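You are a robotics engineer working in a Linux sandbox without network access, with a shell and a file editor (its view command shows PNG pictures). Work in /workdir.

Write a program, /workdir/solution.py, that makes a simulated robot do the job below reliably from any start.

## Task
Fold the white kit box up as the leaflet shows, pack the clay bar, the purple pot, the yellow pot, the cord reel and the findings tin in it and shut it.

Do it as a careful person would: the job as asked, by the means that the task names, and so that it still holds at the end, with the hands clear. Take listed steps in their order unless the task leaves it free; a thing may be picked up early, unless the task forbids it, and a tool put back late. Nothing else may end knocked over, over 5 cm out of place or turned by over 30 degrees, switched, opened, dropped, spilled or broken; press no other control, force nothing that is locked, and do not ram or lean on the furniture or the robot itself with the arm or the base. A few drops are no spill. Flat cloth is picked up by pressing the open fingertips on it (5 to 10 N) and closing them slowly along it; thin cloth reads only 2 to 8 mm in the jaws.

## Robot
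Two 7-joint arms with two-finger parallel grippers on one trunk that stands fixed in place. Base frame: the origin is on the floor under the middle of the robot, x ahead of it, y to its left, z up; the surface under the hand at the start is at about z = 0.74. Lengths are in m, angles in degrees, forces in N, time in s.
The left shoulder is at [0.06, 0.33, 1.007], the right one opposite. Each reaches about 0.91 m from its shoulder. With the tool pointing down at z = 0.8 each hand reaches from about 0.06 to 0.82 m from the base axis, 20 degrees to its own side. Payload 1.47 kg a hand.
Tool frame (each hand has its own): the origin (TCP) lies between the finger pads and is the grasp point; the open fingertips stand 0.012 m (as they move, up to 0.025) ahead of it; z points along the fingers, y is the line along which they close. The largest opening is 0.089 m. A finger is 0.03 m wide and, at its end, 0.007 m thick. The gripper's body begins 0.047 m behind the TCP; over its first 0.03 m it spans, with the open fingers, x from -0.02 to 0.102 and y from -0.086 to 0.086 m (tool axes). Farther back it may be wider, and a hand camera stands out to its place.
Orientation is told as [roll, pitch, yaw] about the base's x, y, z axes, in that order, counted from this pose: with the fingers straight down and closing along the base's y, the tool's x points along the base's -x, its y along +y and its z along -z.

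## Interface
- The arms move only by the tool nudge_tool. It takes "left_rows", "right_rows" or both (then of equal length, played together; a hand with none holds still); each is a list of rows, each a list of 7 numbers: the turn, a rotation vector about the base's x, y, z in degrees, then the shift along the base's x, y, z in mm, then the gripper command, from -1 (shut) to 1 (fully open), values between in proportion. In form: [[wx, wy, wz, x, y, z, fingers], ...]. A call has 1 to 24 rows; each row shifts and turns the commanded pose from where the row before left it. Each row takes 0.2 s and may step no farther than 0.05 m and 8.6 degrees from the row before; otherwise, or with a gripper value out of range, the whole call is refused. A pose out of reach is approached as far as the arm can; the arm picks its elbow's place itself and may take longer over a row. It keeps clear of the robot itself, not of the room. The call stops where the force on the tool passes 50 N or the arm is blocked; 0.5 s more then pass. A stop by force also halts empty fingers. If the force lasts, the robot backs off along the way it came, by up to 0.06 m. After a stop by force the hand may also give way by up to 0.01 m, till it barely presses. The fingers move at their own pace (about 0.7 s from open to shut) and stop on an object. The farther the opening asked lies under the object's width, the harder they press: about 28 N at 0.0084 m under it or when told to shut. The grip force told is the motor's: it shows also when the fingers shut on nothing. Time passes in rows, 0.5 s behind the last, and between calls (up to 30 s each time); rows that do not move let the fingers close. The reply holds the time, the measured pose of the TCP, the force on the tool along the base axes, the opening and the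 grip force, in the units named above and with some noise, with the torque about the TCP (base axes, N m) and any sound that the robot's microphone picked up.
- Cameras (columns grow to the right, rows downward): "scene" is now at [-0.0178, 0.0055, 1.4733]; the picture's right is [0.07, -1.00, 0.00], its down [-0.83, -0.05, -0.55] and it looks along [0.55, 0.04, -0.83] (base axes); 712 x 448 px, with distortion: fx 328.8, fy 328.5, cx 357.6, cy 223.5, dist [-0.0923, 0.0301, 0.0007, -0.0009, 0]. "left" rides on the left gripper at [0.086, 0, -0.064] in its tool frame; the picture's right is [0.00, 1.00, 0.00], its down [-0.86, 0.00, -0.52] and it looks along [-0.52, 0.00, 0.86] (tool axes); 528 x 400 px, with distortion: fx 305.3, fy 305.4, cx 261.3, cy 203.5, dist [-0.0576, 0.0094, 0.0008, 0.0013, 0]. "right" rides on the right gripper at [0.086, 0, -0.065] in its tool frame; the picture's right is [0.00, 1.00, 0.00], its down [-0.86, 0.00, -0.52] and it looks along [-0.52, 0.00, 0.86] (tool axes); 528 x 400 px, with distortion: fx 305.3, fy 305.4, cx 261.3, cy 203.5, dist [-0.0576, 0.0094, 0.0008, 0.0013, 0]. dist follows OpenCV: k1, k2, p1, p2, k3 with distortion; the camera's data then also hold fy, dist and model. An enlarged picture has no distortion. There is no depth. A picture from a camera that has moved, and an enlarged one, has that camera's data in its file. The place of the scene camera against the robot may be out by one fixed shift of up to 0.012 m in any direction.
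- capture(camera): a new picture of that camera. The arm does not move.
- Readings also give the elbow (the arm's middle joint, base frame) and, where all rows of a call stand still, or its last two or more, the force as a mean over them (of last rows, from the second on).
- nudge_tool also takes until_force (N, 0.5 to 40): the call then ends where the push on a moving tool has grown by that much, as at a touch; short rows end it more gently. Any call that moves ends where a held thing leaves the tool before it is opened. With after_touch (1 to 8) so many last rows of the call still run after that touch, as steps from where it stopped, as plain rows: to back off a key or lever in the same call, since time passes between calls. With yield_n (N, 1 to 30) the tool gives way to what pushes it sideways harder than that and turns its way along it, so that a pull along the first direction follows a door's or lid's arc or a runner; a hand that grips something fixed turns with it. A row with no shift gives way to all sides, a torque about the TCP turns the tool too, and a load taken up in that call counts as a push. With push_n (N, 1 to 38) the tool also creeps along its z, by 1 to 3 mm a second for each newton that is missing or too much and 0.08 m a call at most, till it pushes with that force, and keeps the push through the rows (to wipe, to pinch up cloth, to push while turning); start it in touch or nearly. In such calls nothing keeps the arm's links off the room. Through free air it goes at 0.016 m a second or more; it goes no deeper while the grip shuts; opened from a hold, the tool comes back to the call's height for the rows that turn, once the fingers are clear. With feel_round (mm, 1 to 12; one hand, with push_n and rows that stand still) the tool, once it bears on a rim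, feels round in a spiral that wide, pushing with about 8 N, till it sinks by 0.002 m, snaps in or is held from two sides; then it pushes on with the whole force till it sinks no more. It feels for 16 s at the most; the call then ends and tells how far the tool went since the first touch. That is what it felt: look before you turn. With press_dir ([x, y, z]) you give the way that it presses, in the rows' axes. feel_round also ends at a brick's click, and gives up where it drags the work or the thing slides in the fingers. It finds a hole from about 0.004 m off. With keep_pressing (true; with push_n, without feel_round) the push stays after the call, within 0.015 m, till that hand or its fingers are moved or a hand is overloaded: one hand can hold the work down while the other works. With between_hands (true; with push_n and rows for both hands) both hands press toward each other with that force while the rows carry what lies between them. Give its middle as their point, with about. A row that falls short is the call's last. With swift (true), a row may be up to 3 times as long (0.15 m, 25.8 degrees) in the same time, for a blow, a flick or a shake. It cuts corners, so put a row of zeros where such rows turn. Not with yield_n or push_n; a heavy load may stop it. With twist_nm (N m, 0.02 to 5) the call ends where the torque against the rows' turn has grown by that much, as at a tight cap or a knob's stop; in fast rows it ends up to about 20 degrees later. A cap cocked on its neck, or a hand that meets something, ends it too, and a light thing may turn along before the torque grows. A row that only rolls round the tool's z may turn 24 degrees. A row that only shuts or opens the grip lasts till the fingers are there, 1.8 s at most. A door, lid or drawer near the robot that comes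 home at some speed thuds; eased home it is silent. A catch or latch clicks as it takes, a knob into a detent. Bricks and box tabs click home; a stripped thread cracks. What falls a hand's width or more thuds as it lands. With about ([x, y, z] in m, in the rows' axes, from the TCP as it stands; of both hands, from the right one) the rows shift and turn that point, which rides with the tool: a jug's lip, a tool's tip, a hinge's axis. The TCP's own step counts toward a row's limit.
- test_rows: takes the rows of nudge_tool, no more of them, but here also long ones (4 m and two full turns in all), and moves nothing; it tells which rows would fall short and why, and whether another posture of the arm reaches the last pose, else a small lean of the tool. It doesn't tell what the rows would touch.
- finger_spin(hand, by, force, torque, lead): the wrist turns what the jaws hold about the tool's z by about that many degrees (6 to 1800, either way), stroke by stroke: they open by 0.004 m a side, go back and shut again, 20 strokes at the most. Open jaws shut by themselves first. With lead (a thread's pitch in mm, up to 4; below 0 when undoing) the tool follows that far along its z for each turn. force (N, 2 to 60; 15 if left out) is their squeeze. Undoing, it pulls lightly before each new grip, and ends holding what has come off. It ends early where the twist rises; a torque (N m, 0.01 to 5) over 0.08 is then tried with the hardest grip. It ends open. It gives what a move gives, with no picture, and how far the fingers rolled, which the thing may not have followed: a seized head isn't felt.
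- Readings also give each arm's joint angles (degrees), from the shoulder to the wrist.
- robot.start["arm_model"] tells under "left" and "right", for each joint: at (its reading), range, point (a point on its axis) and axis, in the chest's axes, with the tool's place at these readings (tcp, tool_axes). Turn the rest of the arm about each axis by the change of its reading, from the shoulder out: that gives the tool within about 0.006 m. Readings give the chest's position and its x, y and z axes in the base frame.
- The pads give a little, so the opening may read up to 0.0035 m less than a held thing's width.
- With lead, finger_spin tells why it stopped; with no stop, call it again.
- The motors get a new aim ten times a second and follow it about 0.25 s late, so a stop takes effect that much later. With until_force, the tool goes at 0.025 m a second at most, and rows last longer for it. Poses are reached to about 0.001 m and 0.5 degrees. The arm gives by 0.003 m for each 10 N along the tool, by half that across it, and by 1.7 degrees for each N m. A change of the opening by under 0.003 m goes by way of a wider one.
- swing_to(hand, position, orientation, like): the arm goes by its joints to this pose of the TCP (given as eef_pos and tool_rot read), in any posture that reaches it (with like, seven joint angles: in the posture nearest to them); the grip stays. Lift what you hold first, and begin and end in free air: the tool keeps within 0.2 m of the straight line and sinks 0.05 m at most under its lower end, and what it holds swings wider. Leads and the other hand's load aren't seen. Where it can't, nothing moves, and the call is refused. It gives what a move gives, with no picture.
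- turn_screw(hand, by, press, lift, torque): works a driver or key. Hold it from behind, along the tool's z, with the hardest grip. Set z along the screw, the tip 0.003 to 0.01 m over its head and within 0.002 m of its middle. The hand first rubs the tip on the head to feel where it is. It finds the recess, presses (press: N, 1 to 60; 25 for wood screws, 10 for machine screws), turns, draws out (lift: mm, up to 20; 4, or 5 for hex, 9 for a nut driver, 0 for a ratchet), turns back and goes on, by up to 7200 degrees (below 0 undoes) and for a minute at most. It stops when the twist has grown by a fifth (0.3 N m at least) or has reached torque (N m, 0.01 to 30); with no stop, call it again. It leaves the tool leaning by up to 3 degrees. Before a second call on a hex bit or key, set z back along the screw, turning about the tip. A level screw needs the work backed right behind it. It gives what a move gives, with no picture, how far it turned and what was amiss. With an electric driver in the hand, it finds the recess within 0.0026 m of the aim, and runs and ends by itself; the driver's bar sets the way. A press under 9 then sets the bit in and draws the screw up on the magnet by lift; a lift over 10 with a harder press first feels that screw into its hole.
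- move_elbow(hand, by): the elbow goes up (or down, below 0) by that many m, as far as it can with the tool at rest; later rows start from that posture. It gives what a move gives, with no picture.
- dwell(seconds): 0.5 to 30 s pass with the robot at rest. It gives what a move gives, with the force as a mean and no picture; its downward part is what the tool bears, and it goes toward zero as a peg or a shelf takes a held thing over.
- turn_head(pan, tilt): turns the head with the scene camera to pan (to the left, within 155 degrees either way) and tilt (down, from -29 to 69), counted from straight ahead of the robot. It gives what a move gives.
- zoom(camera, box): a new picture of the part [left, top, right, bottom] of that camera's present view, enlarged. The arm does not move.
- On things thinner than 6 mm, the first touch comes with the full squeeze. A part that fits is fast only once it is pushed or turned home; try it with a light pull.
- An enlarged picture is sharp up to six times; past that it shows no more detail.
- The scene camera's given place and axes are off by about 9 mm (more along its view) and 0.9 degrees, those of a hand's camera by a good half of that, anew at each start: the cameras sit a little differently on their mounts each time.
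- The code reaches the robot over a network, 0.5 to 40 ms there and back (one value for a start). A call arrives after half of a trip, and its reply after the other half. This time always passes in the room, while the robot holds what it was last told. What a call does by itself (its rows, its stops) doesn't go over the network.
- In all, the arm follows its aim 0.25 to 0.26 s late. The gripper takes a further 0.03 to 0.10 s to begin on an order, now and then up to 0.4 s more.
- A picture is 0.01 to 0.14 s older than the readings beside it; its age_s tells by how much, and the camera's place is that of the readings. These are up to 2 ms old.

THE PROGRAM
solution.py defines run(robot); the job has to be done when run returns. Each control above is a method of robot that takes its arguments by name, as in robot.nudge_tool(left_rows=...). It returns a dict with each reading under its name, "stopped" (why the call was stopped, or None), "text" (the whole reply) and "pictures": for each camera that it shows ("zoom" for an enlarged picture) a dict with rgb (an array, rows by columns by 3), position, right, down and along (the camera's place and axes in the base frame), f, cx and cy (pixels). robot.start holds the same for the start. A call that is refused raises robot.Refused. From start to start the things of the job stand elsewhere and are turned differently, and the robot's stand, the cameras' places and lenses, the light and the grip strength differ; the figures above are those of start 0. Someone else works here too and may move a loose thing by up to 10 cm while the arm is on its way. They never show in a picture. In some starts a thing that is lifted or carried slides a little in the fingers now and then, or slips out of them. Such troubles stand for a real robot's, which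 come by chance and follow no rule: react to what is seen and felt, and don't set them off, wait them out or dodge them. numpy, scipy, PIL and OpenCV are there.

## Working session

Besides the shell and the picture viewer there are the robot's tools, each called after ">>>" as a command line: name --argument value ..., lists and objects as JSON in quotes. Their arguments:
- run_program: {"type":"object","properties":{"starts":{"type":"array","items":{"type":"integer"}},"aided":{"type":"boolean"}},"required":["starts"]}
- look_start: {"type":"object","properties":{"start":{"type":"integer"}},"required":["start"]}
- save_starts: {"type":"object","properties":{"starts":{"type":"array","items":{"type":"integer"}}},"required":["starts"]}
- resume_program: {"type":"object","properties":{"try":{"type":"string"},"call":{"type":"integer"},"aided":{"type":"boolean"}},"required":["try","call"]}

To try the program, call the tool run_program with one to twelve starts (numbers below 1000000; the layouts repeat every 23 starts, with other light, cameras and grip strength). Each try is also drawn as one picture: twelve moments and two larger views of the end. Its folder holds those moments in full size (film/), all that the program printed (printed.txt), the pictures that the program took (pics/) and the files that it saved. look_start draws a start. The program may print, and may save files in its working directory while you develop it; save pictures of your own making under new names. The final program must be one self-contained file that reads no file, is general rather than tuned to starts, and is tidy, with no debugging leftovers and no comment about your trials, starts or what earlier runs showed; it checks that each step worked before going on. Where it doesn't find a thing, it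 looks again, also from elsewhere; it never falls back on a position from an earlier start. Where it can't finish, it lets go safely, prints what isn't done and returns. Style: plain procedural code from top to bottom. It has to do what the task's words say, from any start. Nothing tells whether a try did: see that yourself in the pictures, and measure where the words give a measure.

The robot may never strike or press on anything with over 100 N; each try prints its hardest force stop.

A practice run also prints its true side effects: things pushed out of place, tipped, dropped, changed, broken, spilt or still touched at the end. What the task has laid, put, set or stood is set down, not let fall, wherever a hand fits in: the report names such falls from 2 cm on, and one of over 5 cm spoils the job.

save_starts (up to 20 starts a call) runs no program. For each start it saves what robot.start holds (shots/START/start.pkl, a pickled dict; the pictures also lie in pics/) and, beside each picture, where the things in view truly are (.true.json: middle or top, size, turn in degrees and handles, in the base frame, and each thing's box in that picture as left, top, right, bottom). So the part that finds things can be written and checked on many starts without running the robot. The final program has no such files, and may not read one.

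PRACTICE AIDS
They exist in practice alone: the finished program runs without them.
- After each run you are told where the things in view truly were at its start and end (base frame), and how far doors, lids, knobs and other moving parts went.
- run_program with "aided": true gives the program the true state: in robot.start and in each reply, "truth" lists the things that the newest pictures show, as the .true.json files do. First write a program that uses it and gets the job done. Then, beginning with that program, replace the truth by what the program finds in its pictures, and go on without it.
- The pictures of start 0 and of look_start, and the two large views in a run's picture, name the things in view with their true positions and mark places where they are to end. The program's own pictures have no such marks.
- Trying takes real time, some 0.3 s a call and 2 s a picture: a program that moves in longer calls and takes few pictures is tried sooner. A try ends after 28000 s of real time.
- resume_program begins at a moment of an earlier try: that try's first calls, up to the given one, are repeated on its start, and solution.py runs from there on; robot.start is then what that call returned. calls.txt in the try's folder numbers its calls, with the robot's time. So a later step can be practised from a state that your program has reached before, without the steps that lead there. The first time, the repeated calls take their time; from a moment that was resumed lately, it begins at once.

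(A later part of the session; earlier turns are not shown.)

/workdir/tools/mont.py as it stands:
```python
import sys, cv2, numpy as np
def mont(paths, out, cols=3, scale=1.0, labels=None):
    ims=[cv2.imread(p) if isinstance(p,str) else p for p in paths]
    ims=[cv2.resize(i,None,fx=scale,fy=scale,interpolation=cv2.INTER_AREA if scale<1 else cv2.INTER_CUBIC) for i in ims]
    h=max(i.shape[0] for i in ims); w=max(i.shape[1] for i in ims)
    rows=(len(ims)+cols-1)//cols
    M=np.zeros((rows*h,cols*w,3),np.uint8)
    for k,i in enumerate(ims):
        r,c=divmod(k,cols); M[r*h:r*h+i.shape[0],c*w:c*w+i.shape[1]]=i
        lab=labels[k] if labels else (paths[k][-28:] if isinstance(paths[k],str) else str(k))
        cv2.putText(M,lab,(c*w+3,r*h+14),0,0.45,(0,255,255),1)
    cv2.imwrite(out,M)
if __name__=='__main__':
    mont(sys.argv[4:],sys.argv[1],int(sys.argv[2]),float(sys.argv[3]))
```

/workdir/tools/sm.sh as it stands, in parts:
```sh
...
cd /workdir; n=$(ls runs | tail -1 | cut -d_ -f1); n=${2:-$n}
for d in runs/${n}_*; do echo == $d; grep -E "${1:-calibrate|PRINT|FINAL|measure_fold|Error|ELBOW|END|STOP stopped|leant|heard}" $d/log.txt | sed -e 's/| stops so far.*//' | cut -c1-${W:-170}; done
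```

```bash
cd /workdir && awk '/>> lock_front/,/>> place_box lid/' runs/065_start11/log.txt | sed -e 's/| stops so far.*//' -e 's/run\///g' | cut -c1-200 | head -70
```

```text
>> lock_front at call 184
185 [368] roll_front/travel/move: R[-184. -19.3 63.4] f[0.4 0.7 0.6] 
186 [371] roll_front/travel/move: L[74.8 -2. 58.6] f[-0.4 1.1 -0.1] w72 
187 [375] lock_front/roll_front/shift: L[75.9 -1. 33.1] f[0.2 -0.2 4.1] w74 RS89 LS91 
188 [376] lock_front/roll_front/shift: L[77.1 -0.1 31.1] f[-0.1 2.4 8.1] w74 RB86 RS92 
189 [382] lock_front/roll_front/move: (l[0 0 8]) R[-53.6 -18.8 70. ] f[-4.2 0.7 3.6] IW12 WT32 RB102 LB101 FW90 LF90 off[15 0 0 0] 
190 [385] lock_front/roll_front/move: (l[-2 -1 6]) R[-33.1 -19.1 39.8] f[8.7 1.6 9.6] WT98 IW45 FW88 RB110 LB109 off[19 2 1 0] 
191 [392] lock_front/roll_front/pause: L[75.5 -3.2 16.2] f[-1.6 -1.7 7.5] w75 R[-33.3 -19.2 39.7] f[7.9 1.3 11.6] 
192 [394] lock_front/roll_front/shift: L[75. -0.3 53.2] f[-0.3 -0.3 -0.8] w71 IW40 WT95 RB88 LB88 off[-7 5 3 0] 
193 [395] hold_down/travel/move: L[74.3 1.1 85.4] f[0.1 -0.3 -0.5] w71 
194 [397] hold_down/travel/move: L[98.3 43.7 15.9] f[0.1 -0.2 1. ] RS90 off[-9 5 3 0] 
195 [399] hold_down/touch_down/shift: L[98.5 44.2 4.6] f[-0.6 -0.2 0.8] STOP touch
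196 [401] roll_front/hold_down/shift: L[99.9 42.9 3.3] f[-10.3 6.3 30.3] 
197 [405] lock_front/roll_front/move: (l[-10 6 29]) R[-33.3 -8.5 15.8] f[0.8 0.7 2.4] IW45 off[-10 6 3 0] 
198 [407] lock_front/roll_front/shift: (l[-10 6 29]) R[-45.7 -10.3 15.8] f[11.4 2.1 -0.1] IW63 BW5 off[-9 6 3 5] 
199 [410] lock_front/roll_front/shift: (l[-11 6 29]) R[-50.8 -10.2 16.9] f[14.8 2.6 -2.9] IW82 WT84 
200 [416] attempt/lock_front/roll_front: (l[-16 2 31]) R[-69.7 -9.6 4.5] f[24.3 2.7 2.2] IW108 WT72 BW-0 off[-16 6 1 0] 
201 [417] lock_front/roll_front/shift: (l[-11 0 30]) R[-28.3 -9.2 12.6] f[-0.1 -0.1 -0.9] IW103 WT76 off[2 5 1 0] 
202 [419] roll_front/travel/move: (l[-11 0 28]) R[-27.8 -7.4 84.6] f[-0.5 0. 0.2] 
203 [420] lock_front/roll_front/travel: (l[-10 0 29]) R[-27.7 -7.8 83.9] f[0.3 0.6 0.3] 
204 [422] roll_front/travel/move: (l[-10 1 29]) R[-73.2 -10.5 85.6] f[-0.5 0. 0.2] 
205 [427] roll_front/touch_down/shift: (l[-10 0 30]) R[-72.6 -10.1 53.9] f[0.6 0. 0.4] WT80 IW99 STOP touch
206 [430] lock_front/roll_front/shift: (l[-8 0 28]) R[-70.6 -9. 51.8] f[-13.3 -8.3 33. ] WT90 FW91 IW90 RF91 off[4 4 1 0] | heard: click, click
207 [431] roll_front/let_go/shift: (l[-9 1 30]) R[-72.7 -9.4 109. ] f[0.3 0.6 0.5] 
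208 [434] stand_by/travel/move: (l[-9 1 30]) R[-21.9 -212.9 168.8] f[-0.2 0.1 0.5] 
209 [435] roll_front/let_go/shift: L[111.4 45. 59.6] f[0.2 -0.4 -0.3] off[3 6 1 0] 
210 [438] stand_by/travel/move: L[24.5 214. 168.2] f[0.5 0.3 -0.6] 
 fit_box 0.80 err[0.5 0.5 -0. ]
>> place_box lid at call 211
```

View /workdir/start0/pics/000_scene.png

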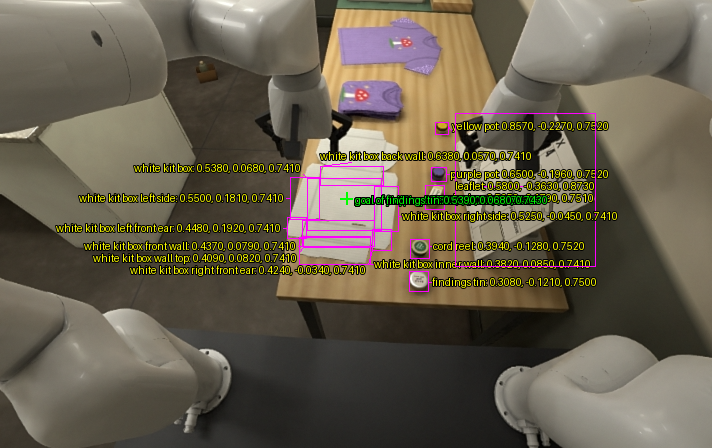

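```bash
cd /workdir && ls pics | head; ls runs/065_start1/pics | head -50; ls runs | head -8; ls shots | head -30; nproc; free -g | head -2
```

```text
000_left.json
000_left.png
000_right.json
000_right.png
000_scene.json
000_scene.png
010_scene.json
010_scene.png
013_scene.json
013_scene.png
014_zoom.json
014_zoom.png
017_left.json
017_left.png
021_left.json
021_left.png
026_left.json
026_left.png
035_right.json
035_right.png
039_right.json
039_right.png
044_right.json
044_right.png
048_zoom.json
048_zoom.png
049_scene.json
049_scene.png
050_zoom.json
050_zoom.png
051_scene.json
051_scene.png
052_zoom.json
052_zoom.png
053_scene.json
053_scene.png
054_zoom.json
054_zoom.png
055_scene.json
055_scene.png
056_zoom.json
056_zoom.png
057_scene.json
057_scene.png
058_zoom.json
058_zoom.png
059_scene.json
059_scene.png
064_zoom.json
064_zoom.png
003_start12
004_start12
005_start12
006_start12
007_start0
008_start0
009_start0
010_start0
0
1
10
11
12
13
14
15
16
17
18
19
2
20
21
22
3
4
5
6
7
8
9
2
               total        used        free      shared  buff/cache   available
Mem:               3           0           3           0           0           3
```

View /workdir/runs/065_start11/film.png

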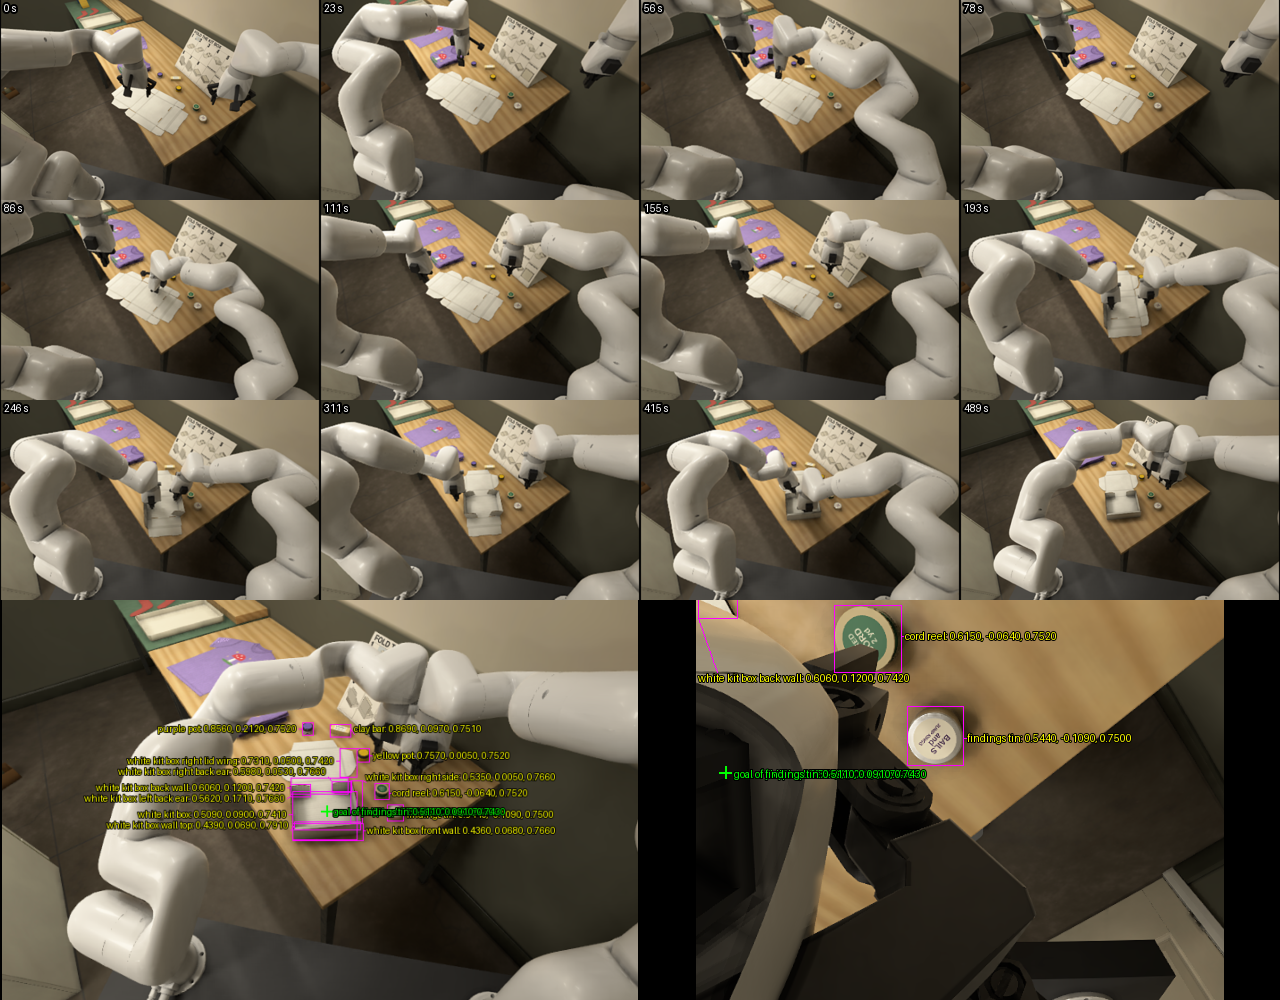

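```bash
cd /workdir && awk '/>> place_box tray/,0' runs/065_start22/log.txt | sed -e 's/| stops so far.*//' -e 's/run\///g' | grep -v "spot\|see_thing" | cut -c1-210 | awk '/>> place_box/,/>> fold_side right/ {print} />> raise_front/,0 {print}' | head -90
```

```text
>> place_box tray at call 68
 best_pose [538.4 -291.4 9.8] -> [448.4 -221.4 21.8]
74 [148] slide_box/travel/move: L[-0.2 110.1 66.3] f[0.8 0.1 1.1] w40 
 fit_box 0.94 err[-0.8 -0.4 -0.2]
76 [150] place_box/slide_box/move: L[0.7 96.3 23.7] f[0.2 -0. -0.2] w40 
77 [151] place_box/slide_box/shift: L[0.8 95.9 20.6] f[0.7 -0. -0.9] w3 
78 [154] place_box/slide_box/move: L[-96.8 179.3 21.2] f[0.1 -0.2 -0.5] w3 off[-76 87 12 0] 
79 [156] place_box/slide_box/shift: L[0.5 96.9 23.2] f[-0.1 -1. 0.2] w40 off[1 1 0 0] 
80 [157] place_box/slide_box/shift: L[0.3 113.7 80. ] f[0.3 -0.3 0.1] w40 
81 [157] stand_by/travel/move: L[0.3 114. 109.9] f[0.1 -0.2 -0.1] w40 
82 [160] stand_by/travel/move: L[161.1 144.6 171.5] f[0.2 -0.8 1. ] 
 fit_box 0.92 err[-1.2 -0.2 0.1]
>> fold_side right at call 83
>> raise_front at call 148
149 [307] hold_down/travel/move: L[49.4 12.9 15.6] f[0.1 0.2 -0.4] off[1 0 0 0] 
150 [309] hold_down/touch_down/shift: L[49.3 13.9 6.7] f[-0.1 0.1 0.7] STOP touch
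151 [312] pin/hold_down/shift: L[50.7 10.2 6.1] f[-3.8 7.4 23.5] off[2 -5 0 0] 
 fit_box 0.73 err[-1.5 0.2 -0. ]
153 [316] lift_edge/travel/move: (l[-4 7 24]) R[-190. -0.5 8.3] f[-0.1 -0.6 1.3] off[1 -1 0 0] ELBOW-362 J[16.0, -23.3, -13.0] 
154 [319] <genexpr>/lift_edge/shift: (l[-2 6 25]) R[-188.7 0.2 0.3] f[-0.8 0.5 1.4] ELBOW-355 J[16.2, -20.0, -13.1] STOP touch
155 [320] <genexpr>/lift_edge/shift: (l[-2 5 24]) R[-188.7 0.2 0.3] f[-0.8 -0.6 2.7] ELBOW-355 J[16.2, -20.0, -13.1] 
156 [322] <genexpr>/lift_edge/shift: (l[-2 5 23]) R[-183.7 0.5 0.2] f[-6. 0.9 7.5] off[2 -2 0 0] ELBOW-357 J[17.2, -18.5, -13.1] 
157 [323] <genexpr>/lift_edge/shift: (l[-1 4 23]) R[-183.7 0.5 0.3] f[-5.2 0. 2.8] ELBOW-354 J[17.2, -18.5, -13.1] 
158 [324] start_crease/<genexpr>/lift_edge: (l[0 4 24]) R[-178.1 0.6 22. ] f[-9.8 -0.2 1.5] IW7 WT8 FW5 off[3 -1 0 0] ELBOW-365 J[17.6, -24.2, -12.7] 
159 [325] start_crease/<genexpr>/lift_edge: (l[1 3 25]) R[-160.7 0.5 42.4] f[-5.8 1.8 2.5] IW21 WT30 FW2 ELBOW-366 J[19.0, -25.4, -12.2] 
160 [326] start_crease/<genexpr>/lift_edge: (l[0 3 25]) R[-154. 0.3 46.5] f[-5.5 -0.6 3.2] WT39 off[5 -2 -1 0] ELBOW-367 J[19.4, -24.9, -12.1] 
161 [327] <genexpr>/lift_edge/move: (l[1 3 25]) R[-193.8 -1.2 60.4] f[0. -0.2 -0.7] IW5 WT14 ELBOW-384 J[15.6, -41.1, -12.1] 
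162 [330] attempt/raise_front/move: (l[1 4 25]) R[-202.6 2. 54.7] f[-0.3 -0.7 0.7] off[1 0 -1 0] ELBOW-566 J[48.0, -115.5, -81.1] | right hand out of reach, approached as far as the arm can: row 10 (row 10: joi
PRINT Trouble in raise_front: a place was out of reach
163 [332] recover/back_off/shift: (l[1 3 24]) R[-202.9 0.8 149.8] f[0.3 -0.3 0.9] ELBOW-608 J[61.8, -100.2, -45.4] 
164 [334] recover/back_off/shift: L[42.2 20.1 128.4] f[0.2 -0.4 -0.7] off[-1 3 0 0] 
165 [336] stand_by/travel/move: L[160.9 144.1 171.3] f[0. 0.6 0.7] 
166 [338] back_off/stand_by/travel: R[-202.2 0.5 149.8] f[0.2 0.6 -0.2] ELBOW-459 J[24.5, -74.3, -22.6] 
167 [341] stand_by/travel/move: R[-115.1 -271.5 169.7] f[-0.6 0.6 -1. ] ELBOW-368 J[29.9, -5.6, -55.0] 
 fit_box 0.92 err[-1. -0.4 -0.1]
 measure_fold front -1 true None
 measure_fold rim 19 true None
 measure_fold inner 0 true None
169 [346] hold_down/travel/move: L[53. 14.2 14.3] f[-0.6 -0.6 0.3] off[1 0 0 0] 
170 [348] hold_down/touch_down/shift: L[52.1 13.6 6.9] f[0.7 0.8 0.7] STOP touch
171 [350] pin/hold_down/shift: L[53.2 10.4 5.9] f[-3.1 9.5 25.2] off[2 -3 0 0] 
 fit_box 0.73 err[-0.9 -0.7 -0.1]
173 [353] <genexpr>/lift_edge/travel: (l[-4 8 24]) R[-114.7 -270.7 170.5] f[-0.6 0.9 -0.1] off[2 -1 0 0] ELBOW-350 J[-12.6, -3.5, -13.6] 
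174 [357] lift_edge/travel/move: (l[-2 5 25]) R[-190.5 -0.8 9.1] f[0.8 0.6 1. ] ELBOW-356 J[14.9, -22.5, -12.1] 
175 [359] <genexpr>/lift_edge/shift: (l[-1 6 24]) R[-190.1 -0.2 0.5] f[-0.1 -0.4 0.5] ELBOW-354 J[15.0, -19.5, -12.2] STOP touch
176 [360] <genexpr>/lift_edge/shift: (l[-2 6 26]) R[-189.6 -0.9 0.2] f[-0.2 1.1 2. ] ELBOW-352 J[15.1, -19.3, -12.3] 
177 [362] <genexpr>/lift_edge/shift: (l[-2 6 25]) R[-188.2 -0.9 0.2] f[-7.8 -1.5 6.5] off[2 -2 -1 0] ELBOW-354 J[15.4, -18.6, -12.2] 
178 [363] <genexpr>/lift_edge/shift: (l[-2 6 24]) R[-188. -0.9 0.3] f[-6.6 -1.9 4.4] ELBOW-354 J[15.4, -18.6, -12.2] 
179 [364] start_crease/<genexpr>/lift_edge: (l[-2 5 25]) R[-177.7 -0.5 23.2] f[-3.3 -0.9 0.8] IW12 WT26 FW4 ELBOW-361 J[16.2, -23.7, -11.7] 
180 [365] start_crease/<genexpr>/lift_edge: (l[-2 4 24]) R[-159.7 -0.8 40.3] f[-3.3 -0.3 1.6] IW19 WT39 FW9 ELBOW-361 J[17.6, -24.1, -11.3] 
181 [366] start_crease/<genexpr>/lift_edge: (l[-2 4 24]) R[-153.5 -0.7 42.9] f[-3.2 0.1 2.3] WT45 ELBOW-362 J[18.1, -23.1, -11.2] 
182 [367] <genexpr>/lift_edge/move: (l[-1 5 24]) R[-196.5 0. 56.5] f[-0.7 0.2 -1.6] IW6 WT18 FW0 ELBOW-377 J[14.5, -39.7, -11.3] 
183 [370] attempt/raise_front/move: (l[0 4 23]) R[-201.1 0.2 53.8] f[0.4 0.3 -0.4] off[1 0 -1 0] ELBOW-559 J[46.6, -115.3, -82.0] | right hand out of reach, approached as far as the arm can: row 10 (row 10: joi
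PRINT Trouble in raise_front: a place was out of reach
184 [372] recover/back_off/shift: (l[-1 5 24]) R[-202.8 0.5 149.3] f[-0.9 0. 0.6] ELBOW-605 J[60.6, -100.4, -45.6] 
185 [374] recover/back_off/shift: L[48.2 20.5 129. ] f[-0.1 0.4 -0.8] off[0 2 -1 0] 
186 [377] stand_by/travel/move: L[160.5 140.9 171.3] f[0.4 -0.9 -0.8] 
187 [378] back_off/stand_by/travel: R[-202.1 -0.8 149.3] f[0.1 -0. 0.2] ELBOW-454 J[23.3, -74.4, -23.1] 
188 [382] stand_by/travel/move: R[-121.9 -258.8 171.6] f[0.2 0.5 -0.5] ELBOW-379 J[29.4, -9.6, -53.6] 
 fit_box 0.92 err[-0.7 -0.4 0.8]
 measure_fold front 2 true None
 measure_fold rim 19 true None
 measure_fold inner 0 true None
190 [387] hold_down/travel/move: L[52.5 17.1 15.8] f[-0.3 -0.2 0.1] off[1 0 -1 0] 
191 [389] hold_down/touch_down/shift: L[52.4 15.2 6.9] f[-0.8 -0.6 1.3] STOP touch
192 [391] pin/hold_down/shift: L[53.8 11.4 5.9] f[-3. 9. 24.8] off[2 -4 -1 0] 
 fit_box 0.81 err[-1.6 -0.3 0.7]
194 [394] <genexpr>/lift_edge/travel: (l[-3 8 25]) R[-121.3 -257.8 172.3] f[-0.9 -0.3 -0.2] off[1 -1 -1 0] ELBOW-349 J[-8.7, -5.9, -16.9] 
195 [398] lift_edge/travel/move: (l[-2 6 25]) R[-187.8 0.4 11.3] f[0.3 -0.3 -0.2] ELBOW-365 J[18.1, -22.3, -16.4] 
196 [400] <genexpr>/lift_edge/shift: (l[-2 6 24]) R[-189.1 -0.6 0.3] f[-0. -0.3 1.7] ELBOW-360 J[17.9, -18.8, -16.8] STOP touch
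197 [401] <genexpr>/lift_edge/shift: (l[-1 4 23]) R[-189. -0.5 0.2] f[-3.6 -2.3 6.4] ELBOW-358 J[17.9, -18.7, -16.7] 
198 [403] <genexpr>/lift_edge/shift: (l[-2 4 26]) R[-187. 0.1 0. ] f[-8.6 -2.3 11.2] ELBOW-358 J[18.5, -18.0, -16.7] 
199 [404] <genexpr>/lift_edge/shift: (l[-2 4 23]) R[-187. 0.1 0. ] f[-5.2 0.5 6.7] ELBOW-363 J[18.5, -18.0, -16.7] 
200 [405] start_crease/<genexpr>/lift_edge: (l[-1 5 24]) R[-175.9 0. 23. ] f[-3. -0.1 1.9] IW11 WT29 FW6 ELBOW-366 J[19.3, -23.0, -16.2] 
201 [406] start_crease/<genexpr>/lift_edge: (l[-1 4 22]) R[-156.8 -0. 39.8] f[-2.9 -1.4 0.5] IW17 WT42 FW11 ELBOW-368 J[21.0, -23.0, -15.7] 
202 [407] start_crease/<genexpr>/lift_edge: (l[-1 4 23]) R[-151.1 0.3 41.8] f[-2.4 -1.2 0.2] IW19 WT47 ELBOW-365 J[21.6, -22.0, -15.7] 
203 [408] <genexpr>/lift_edge/move: (l[-1 4 24]) R[-196.2 -0.7 57.7] f[-0.4 -0.8 -0.2] IW6 WT19 FW0 off[2 -3 -1 0] ELBOW-388 J[16.7, -39.1, -15.0] 
204 [411] attempt/raise_front/move: (l[-2 5 25]) R[-201.9 -0.5 51.7] f[-0.8 0.3 -0.1] off[1 -1 -1 0] ELBOW-558 J[46.4, -115.3, -82.9] | right hand out of reach, approached as far as the arm can: row 10 (row 10:
PRINT Trouble in raise_front: a place was out of reach
205 [413] recover/back_off/shift: (l[-1 6 25]) R[-202. 0.4 149.7] f[-0.4 0.7 -0.7] ELBOW-609 J[62.5, -101.7, -46.4] 
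206 [415] recover/back_off/shift: L[49.6 21.1 129.2] f[-0.3 0.6 0.4] off[0 2 -1 0] 
207 [418] stand_by/travel/move: L[160.9 141.6 168.9] f[-1. -0.3 0. ] 
208 [419] back_off/stand_by/travel: R[-201.3 -0.5 148.7] f[-0.7 -1.2 0.6] ELBOW-453 J[23.1, -73.8, -23.5] 
209 [423] stand_by/travel/move: R[-121.9 -258.3 167.6] f[-0.9 0.2 0.8] ELBOW-374 J[29.8, -8.5, -54.3] 
 fit_box 0.95 err[-0.6 0.3 0.8]
 measure_fold front 4 true None
 measure_fold rim 20 true None
 measure_fold inner 0 true None
211 [428] hold_down/travel/move: L[51. 16.3 16.2] f[0.2 -0.1 -0.2] off[0 0 -1 0] 
212 [430] hold_down/touch_down/shift: L[51.1 15.3 6.7] f[-0.3 0. 0.7] STOP touch
```

```bash
cd /workdir && awk '/>> fold_side left/,/>> fold_ears right/' runs/065_start11/log.txt | sed -e 's/| stops so far.*//' -e 's/run\///g' | grep -v "spot\|see_thing" | cut -c1-230 | head -90
```

```text
>> fold_side left at call 48
49 [84] hold_down/travel/move: R[-1.5 -58.4 14.7] f[-0. -0.2 -0.2] off[0 0 0 0] 
50 [86] hold_down/touch_down/shift: R[-0.5 -57.8 5.3] f[0.2 -0.5 0.7] STOP touch
51 [88] pin/hold_down/shift: R[2.2 -59.2 4.7] f[-9.2 4.3 24.8] off[2 -1 0 0] 
 fit_box 0.95 err[0.4 0.3 0.1]
53 [92] lift_edge/travel/move: L[0.7 148.2 10.1] f[0.8 0.4 -0.1] (r[-7 4 23]) off[0 -1 0 0] 
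54 [94] <genexpr>/lift_edge/shift: L[1. 148.1 0.5] f[0.1 -0.3 0.1] (r[-8 4 24]) STOP touch
55 [95] <genexpr>/lift_edge/shift: L[1.1 147.6 0.3] f[0.5 1.1 1.7] (r[-7 4 24]) 
56 [97] <genexpr>/lift_edge/shift: L[1. 141.2 0.4] f[0. 13.3 10.3] (r[-6 1 23]) off[1 -2 0 0] 
57 [98] <genexpr>/lift_edge/shift: L[0.9 141.1 0.5] f[1. 12. 8.] (r[-7 0 24]) 
58 [100] start_crease/<genexpr>/lift_edge: L[1.3 133.8 15.7] f[0. 0.4 1.6] off[1 -7 1 0] STOP stopped in row 4 (right hand): the force on the tool passed its limit at 50 N (the readings are from after the stop); the commanded pose
PRINT Trouble in fold_side: stopped in row 4 (right hand): the force on the tool passed its limit at 50 N (the readings are from after the stop); the commanded pose is now the measured one
59 [102] recover/back_off/shift: L[-0. 134.4 149.9] f[0.1 0.6 -0.6] 
60 [104] recover/back_off/shift: R[2. -64.4 150.2] f[-0.5 1.3 -0.7] 
61 [108] stand_by/travel/move: L[164.7 139.5 168.9] f[-0.8 -0.6 0.1] 
62 [111] stand_by/travel/move: R[-164.8 -135.6 170. ] f[-0. -0.8 0.2] 
 fit_box 0.99 err[0.4 0.4 -0.3]
 measure_fold left side 0 true 0.3
64 [115] hold_down/travel/move: R[-0.1 -60.8 15. ] f[0.8 -0.7 0.2] off[-1 0 0 0] 
65 [118] hold_down/touch_down/shift: R[0.6 -61.4 5.6] f[-0.3 0.2 1.8] STOP touch
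66 [120] pin/hold_down/shift: R[3.1 -62.4 5. ] f[-9.6 4.8 25.5] off[2 -1 0 0] 
 fit_box 0.95 err[0.2 0.4 -0.3]
68 [123] lift_edge/travel/move: L[1.9 145.9 8.1] f[0.7 -0.6 0. ] (r[-6 3 24]) off[0 0 0 0] 
69 [126] <genexpr>/lift_edge/shift: L[0.6 147.3 0.5] f[-1. 0.5 0.6] (r[-7 4 23]) STOP touch
70 [126] <genexpr>/lift_edge/shift: L[0.5 147.3 0.2] f[0.5 -0.6 3.4] (r[-6 4 25]) 
71 [129] <genexpr>/lift_edge/shift: L[1. 142.4 0.3] f[0.5 14.9 12.6] (r[-5 1 24]) off[0 -2 0 0] 
72 [129] <genexpr>/lift_edge/shift: L[1.1 142.1 0.3] f[-0.6 12.7 9.2] (r[-5 2 24]) 
73 [131] start_crease/<genexpr>/lift_edge: L[1.4 134.4 18.4] f[0.4 10.6 -1.1] (r[-2 -3 23]) LS21 off[2 -6 0 0] 
74 [132] start_crease/<genexpr>/lift_edge: L[1.7 115.2 39.8] f[-0.4 12.5 11.6] (r[-1 -4 25]) LS55 off[1 -7 0 0] 
75 [133] <genexpr>/lift_edge/move: L[-0.3 150.7 53.8] f[-0.1 0.6 -0.5] (r[-1 -3 23]) LS23 
76 [137] fold_side/push_over/move: L[-0.5 81.8 23.2] f[0.1 2.7 1.7] (r[-2 -3 24]) LS126 off[-1 -1 0 0] 
77 [146] fold_side/push_over/pause: L[-0.6 81.5 23. ] f[1.2 2.6 0.7] R[0.6 -61.5 5.1] f[-1.8 -2. 23.1] 
78 [148] fold_side/push_over/move: L[0.1 135.4 78.9] f[-0.8 0.6 0.4] (r[-1 -3 24]) LS74 
79 [149] fold_side/let_go/shift: R[-3.7 -53.3 56.2] f[0.2 -0. 0.2] off[-2 3 -1 0] 
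80 [152] stand_by/travel/move: R[-165.9 -134.9 170.1] f[0. -0.1 0.2] 
81 [156] stand_by/travel/move: L[168. 135. 171.1] f[-0.1 -0.2 0.6] 
 fit_box 0.98 err[0.2 -0.2 0.5]
 measure_fold left side 74 true 74.3
>> place_box tray at call 82
 best_pose [572.2 171.8 67.5] -> [502.2 91.8 15.5]
88 [164] slide_box/travel/move: L[0.2 110.8 65.9] f[-0.6 0.4 -0.4] w40 off[0 0 -1 0] 
 fit_box 1.00 err[0.3 -0.2 0.4]
90 [166] place_box/slide_box/move: L[-0.2 93.6 21.4] f[0.4 0.9 -0.1] w40 
91 [167] place_box/slide_box/shift: L[0.2 94.1 19.3] f[-0. -0.8 0.6] w3 
92 [169] place_box/slide_box/move: L[-27.9 90.9 20.9] f[-0.5 0.4 0.4] w3 off[-102 33 -52 0] 
93 [170] place_box/slide_box/shift: L[-0.1 93.2 22.7] f[0.7 0.3 0.1] w40 off[-1 -2 0 0] 
94 [171] place_box/slide_box/shift: L[-1.5 111.1 80.1] f[0.2 0.5 -0.1] w40 
95 [172] stand_by/travel/move: L[-1.2 110.9 110.5] f[-0.1 0. -0.3] w40 
96 [173] slide_box/stand_by/travel: L[-0.9 110.1 111. ] f[-0.1 0.4 0.8] w40 
97 [175] stand_by/travel/move: L[18.4 216.2 170.4] f[-1.4 -0.1 0.6] 
 fit_box 0.93 err[1. 0.1 -0.5]
>> fold_side right at call 98
99 [178] hold_down/travel/move: L[-0.1 58.4 16. ] f[0.7 -1.1 -0.3] off[-1 0 0 0] 
100 [181] hold_down/touch_down/shift: L[1.2 58.5 3.4] f[-1.3 -0.8 1.5] STOP touch
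101 [183] pin/hold_down/shift: L[2.1 57.4 2.8] f[-6.8 6.1 25. ] off[1 -1 0 0] 
 fit_box 1.00 err[0.3 0.5 -0.5]
103 [185] lift_edge/travel/move: (l[-7 6 24]) R[0.6 -147.3 9.6] f[0.5 0.1 0.7] 
104 [188] <genexpr>/lift_edge/shift: (l[-6 5 24]) R[-0.5 -148.4 0.4] f[0.8 -1.2 0. ] STOP touch
105 [189] <genexpr>/lift_edge/shift: (l[-6 6 24]) R[0.2 -148.5 0.6] f[-0.5 0.7 3.5] 
106 [191] <genexpr>/lift_edge/shift: (l[-5 5 24]) R[1.2 -143.5 0.5] f[-3.2 -13.8 5.8] 
107 [192] <genexpr>/lift_edge/shift: (l[-6 5 23]) R[1.4 -143.4 0.5] f[-2.5 -13.4 4.3] 
108 [193] start_crease/<genexpr>/lift_edge: (l[-5 8 24]) R[1.5 -137.3 22.3] f[-1. -14.5 1.8] RS27 off[1 0 0 0] 
109 [194] start_crease/<genexpr>/lift_edge: (l[-5 7 24]) R[2.1 -115. 43.8] f[-2.3 -8.4 10.2] RS65 
110 [196] <genexpr>/lift_edge/move: (l[-4 7 24]) R[-2.7 -149. 53.1] f[-1.3 -0.1 -0.4] RS29 
111 [200] fold_side/push_over/move: (l[-5 7 24]) R[2.2 -83.4 26.5] f[0.4 -2.4 1.4] RS123 off[-1 0 0 0] 
112 [208] fold_side/push_over/pause: L[1.5 57.9 2.9] f[-5. 6.3 23.6] R[2.3 -83.2 26.3] f[1.3 -2.2 1.9] 
113 [210] fold_side/push_over/move: (l[-5 7 26]) R[-0.7 -134.3 77.2] f[-0.2 0.3 0.1] RS72 
114 [212] fold_side/let_go/shift: L[-3.5 59.2 65.1] f[-0.6 0.2 0.4] 
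115 [214] stand_by/travel/move: L[19.8 215.3 170.4] f[0.7 -0.5 -0.3] 
116 [217] stand_by/travel/move: R[-20.8 -213.9 171.1] f[-0.1 -0.4 -0.5] 
 fit_box 0.89 err[0.9 -0.3 -0.4]
 measure_fold right side 72 true 72.1
>> fold_ears right at call 117
```

```bash
cd /workdir && cat tools/ld.py; cat tools/t_items.py; python3 tools/t_items.py 2>&1 | cut -c1-200 | head -50
```

```text
import sys,pickle,json,time,glob,copy
sys.path.insert(0,'/workdir/tools')
from mont import mont
exec(open('/workdir/prog.py').read())
np.set_printoptions(precision=1, suppress=True, linewidth=200)
TN = {'left side':'left side','right side':'right side','left front ear':'left front ear','right front ear':'right front ear','left back ear':'left back ear','right back ear':'right back ear','front wall':'front','wall top':'rim','inner wall':'inner','back wall':'back','lid':'lid','lid flap':'flap','left lid wing':'left wing','right lid wing':'right wing'}
def load(d):
    D=pickle.load(open(d+'/data.pkl','rb'))
    for v in D['views']:
        r=v['view']['rgb']
        v['view']['rgb']=(cv2.imdecode(r,1)[...,::-1] if r.ndim<3 else r).astype(np.float32)
        if 'chart' in D['end']: v['state'].setdefault('chart',D['end']['chart'])
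    return D
def use(st): S.clear(); S.update(copy.deepcopy(st))
def overlay(v,box=None,names=None,k=1.5,folds=None):
    box=S['box'] if box is None else box
    im=cv2.resize(v['rgb'].astype(np.uint8)[:,:,::-1],None,fx=k,fy=k,interpolation=cv2.INTER_CUBIC)
    m=card_edges(v,names or PANELS,box,folds or S['folds'])
    for p in project(v,to_world(m[:,0],box)): cv2.circle(im,tuple((((p+.5)*k-.5)*16).astype(int).tolist()),12,(0,0,255),-1,cv2.LINE_AA,4)
    return im
def tbox(T):
    b=T['white kit box']; return np.array([b['centre'][0]*1000,b['centre'][1]*1000,wrapped(b['yaw']+90)])
exec(open('/workdir/tools/ld.py').read())
for n in range(23):
    T={}
    for cam in ('left','right','scene'):
        T.update({t['name']:t for t in json.load(open(f'shots/{n}/pics/000_{cam}.true.json'))['things']})
    S.update(table=740,box=np.zeros(3))
    s=f"{n:2d} box{tbox(T).round().astype(int)} "
    for k in THINGS:
        p=np.array([*np.array(T[k]['centre'][:2])*1000,6])
        h=min(SIGN,key=lambda h:stretch(h,p,(0,0,0)))
        l=np.linalg.norm(within_reach(h,p,(0,0,0))[1:])
        s+=f"{k[:3]}({p[0]:.0f},{p[1]:.0f}){h[0]}{l:.0f} "+(f"y{(T[k]['yaw']-bearing(p-shoulder(h))+90)%180-90:.0f} " if k=='clay bar' else '')
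    print(s)
 0 box[538  68  -6] cla(565,-179)r0 y-41 fin(308,-121)r0 cor(394,-128)r0 pur(650,-196)r0 yel(857,-227)r25 
 1 box[452  22  -3] cla(616,-189)r0 y-38 fin(431,-196)r0 cor(519,-214)r0 pur(814,-69)r23 yel(819,-151)r18 
 2 box[459  30  33] cla(633,-172)r0 y-25 fin(334,-176)r0 cor(533,-176)r0 pur(819,-191)r16 yel(680,-56)r0 
 3 box[494  12   4] cla(628,-180)r0 y16 fin(482,-179)r0 cor(353,-133)r0 pur(813,-183)r15 yel(730,-157)r0 
 4 box[555 126  45] cla(833,87)l27 y-8 fin(625,-238)r0 cor(598,-106)r0 pur(915,189)l50 yel(677,-90)r0 
 5 box[504  29  25] cla(640,-169)r0 y-47 fin(404,-207)r0 cor(544,-164)r0 pur(737,-129)r2 yel(778,-200)r7 
 6 box[456  35 -11] cla(597,-191)r0 y-63 fin(390,-157)r0 cor(511,-202)r0 pur(827,-187)r18 yel(753,-167)r3 
 7 box[479  27  10] cla(555,-164)r0 y40 fin(318,-145)r0 cor(730,-75)r4 pur(856,-303)r23 yel(828,-188)r19 
 8 box[484  59   1] cla(760,-178)r4 y-54 fin(444,-199)r0 cor(612,-116)r0 pur(897,-194)r40 yel(806,-82)r20 
 9 box[583  93  65] cla(729,-109)r1 y-36 fin(608,-172)r0 cor(581,-285)r0 pur(824,213)l17 yel(782,54)l17 
10 box[495  39  24] cla(304,-134)r0 y52 fin(389,-200)r0 cor(793,-164)r12 pur(595,-192)r0 yel(706,-153)r0 
11 box[558 170  67] cla(846,96)l30 y-61 fin(544,-109)r0 cor(615,-64)r0 pur(856,212)l25 yel(747,61)l8 
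12 box[521 164  45] cla(721,64)l3 y70 fin(592,-30)r0 cor(537,-142)r0 pur(836,215)l20 yel(787,110)l13 
13 box[514  43  36] cla(542,-198)r0 y-80 fin(370,-172)r0 cor(450,-181)r0 pur(788,-9)r22 yel(823,-220)r16 
14 box[471  44   3] cla(464,-212)r0 y65 fin(349,-191)r0 cor(527,-209)r0 pur(764,-217)r3 yel(609,-140)r0 
15 box[562  52 -25] cla(339,-194)r0 y-73 fin(434,-198)r0 cor(882,-186)r34 pur(763,-213)r3 yel(567,-193)r0 
16 box[551  12   9] cla(637,-185)r0 y50 fin(421,-195)r0 cor(533,-200)r0 pur(809,-104)r19 yel(788,-189)r9 
17 box[608 191  64] cla(835,153)l22 y38 fin(623,-168)r0 cor(719,1)l8 pur(904,267)l39 yel(781,91)l13 
18 box[546  19  63] cla(749,-42)r10 y33 fin(694,-138)r0 cor(844,-25)r37 pur(788,85)l15 yel(863,108)l34 
19 box[568  67 -12] cla(734,-202)r0 y7 fin(542,-147)r0 cor(609,-184)r0 pur(881,-238)r32 yel(831,-108)r24 
20 box[512  57  13] cla(681,-177)r0 y55 fin(325,-259)r0 cor(453,-164)r0 pur(758,-172)r4 yel(857,-264)r24 
21 box[556 -33  59] cla(773,-7)r19 y81 fin(707,-125)r0 cor(692,-277)r0 pur(862,228)l26 yel(859,64)l37 
22 box[ 534 -288   10] cla(487,-502)r0 y-46 fin(308,-424)r0 cor(409,-516)r0 pur(569,-507)r0 yel(738,-496)r0 
```

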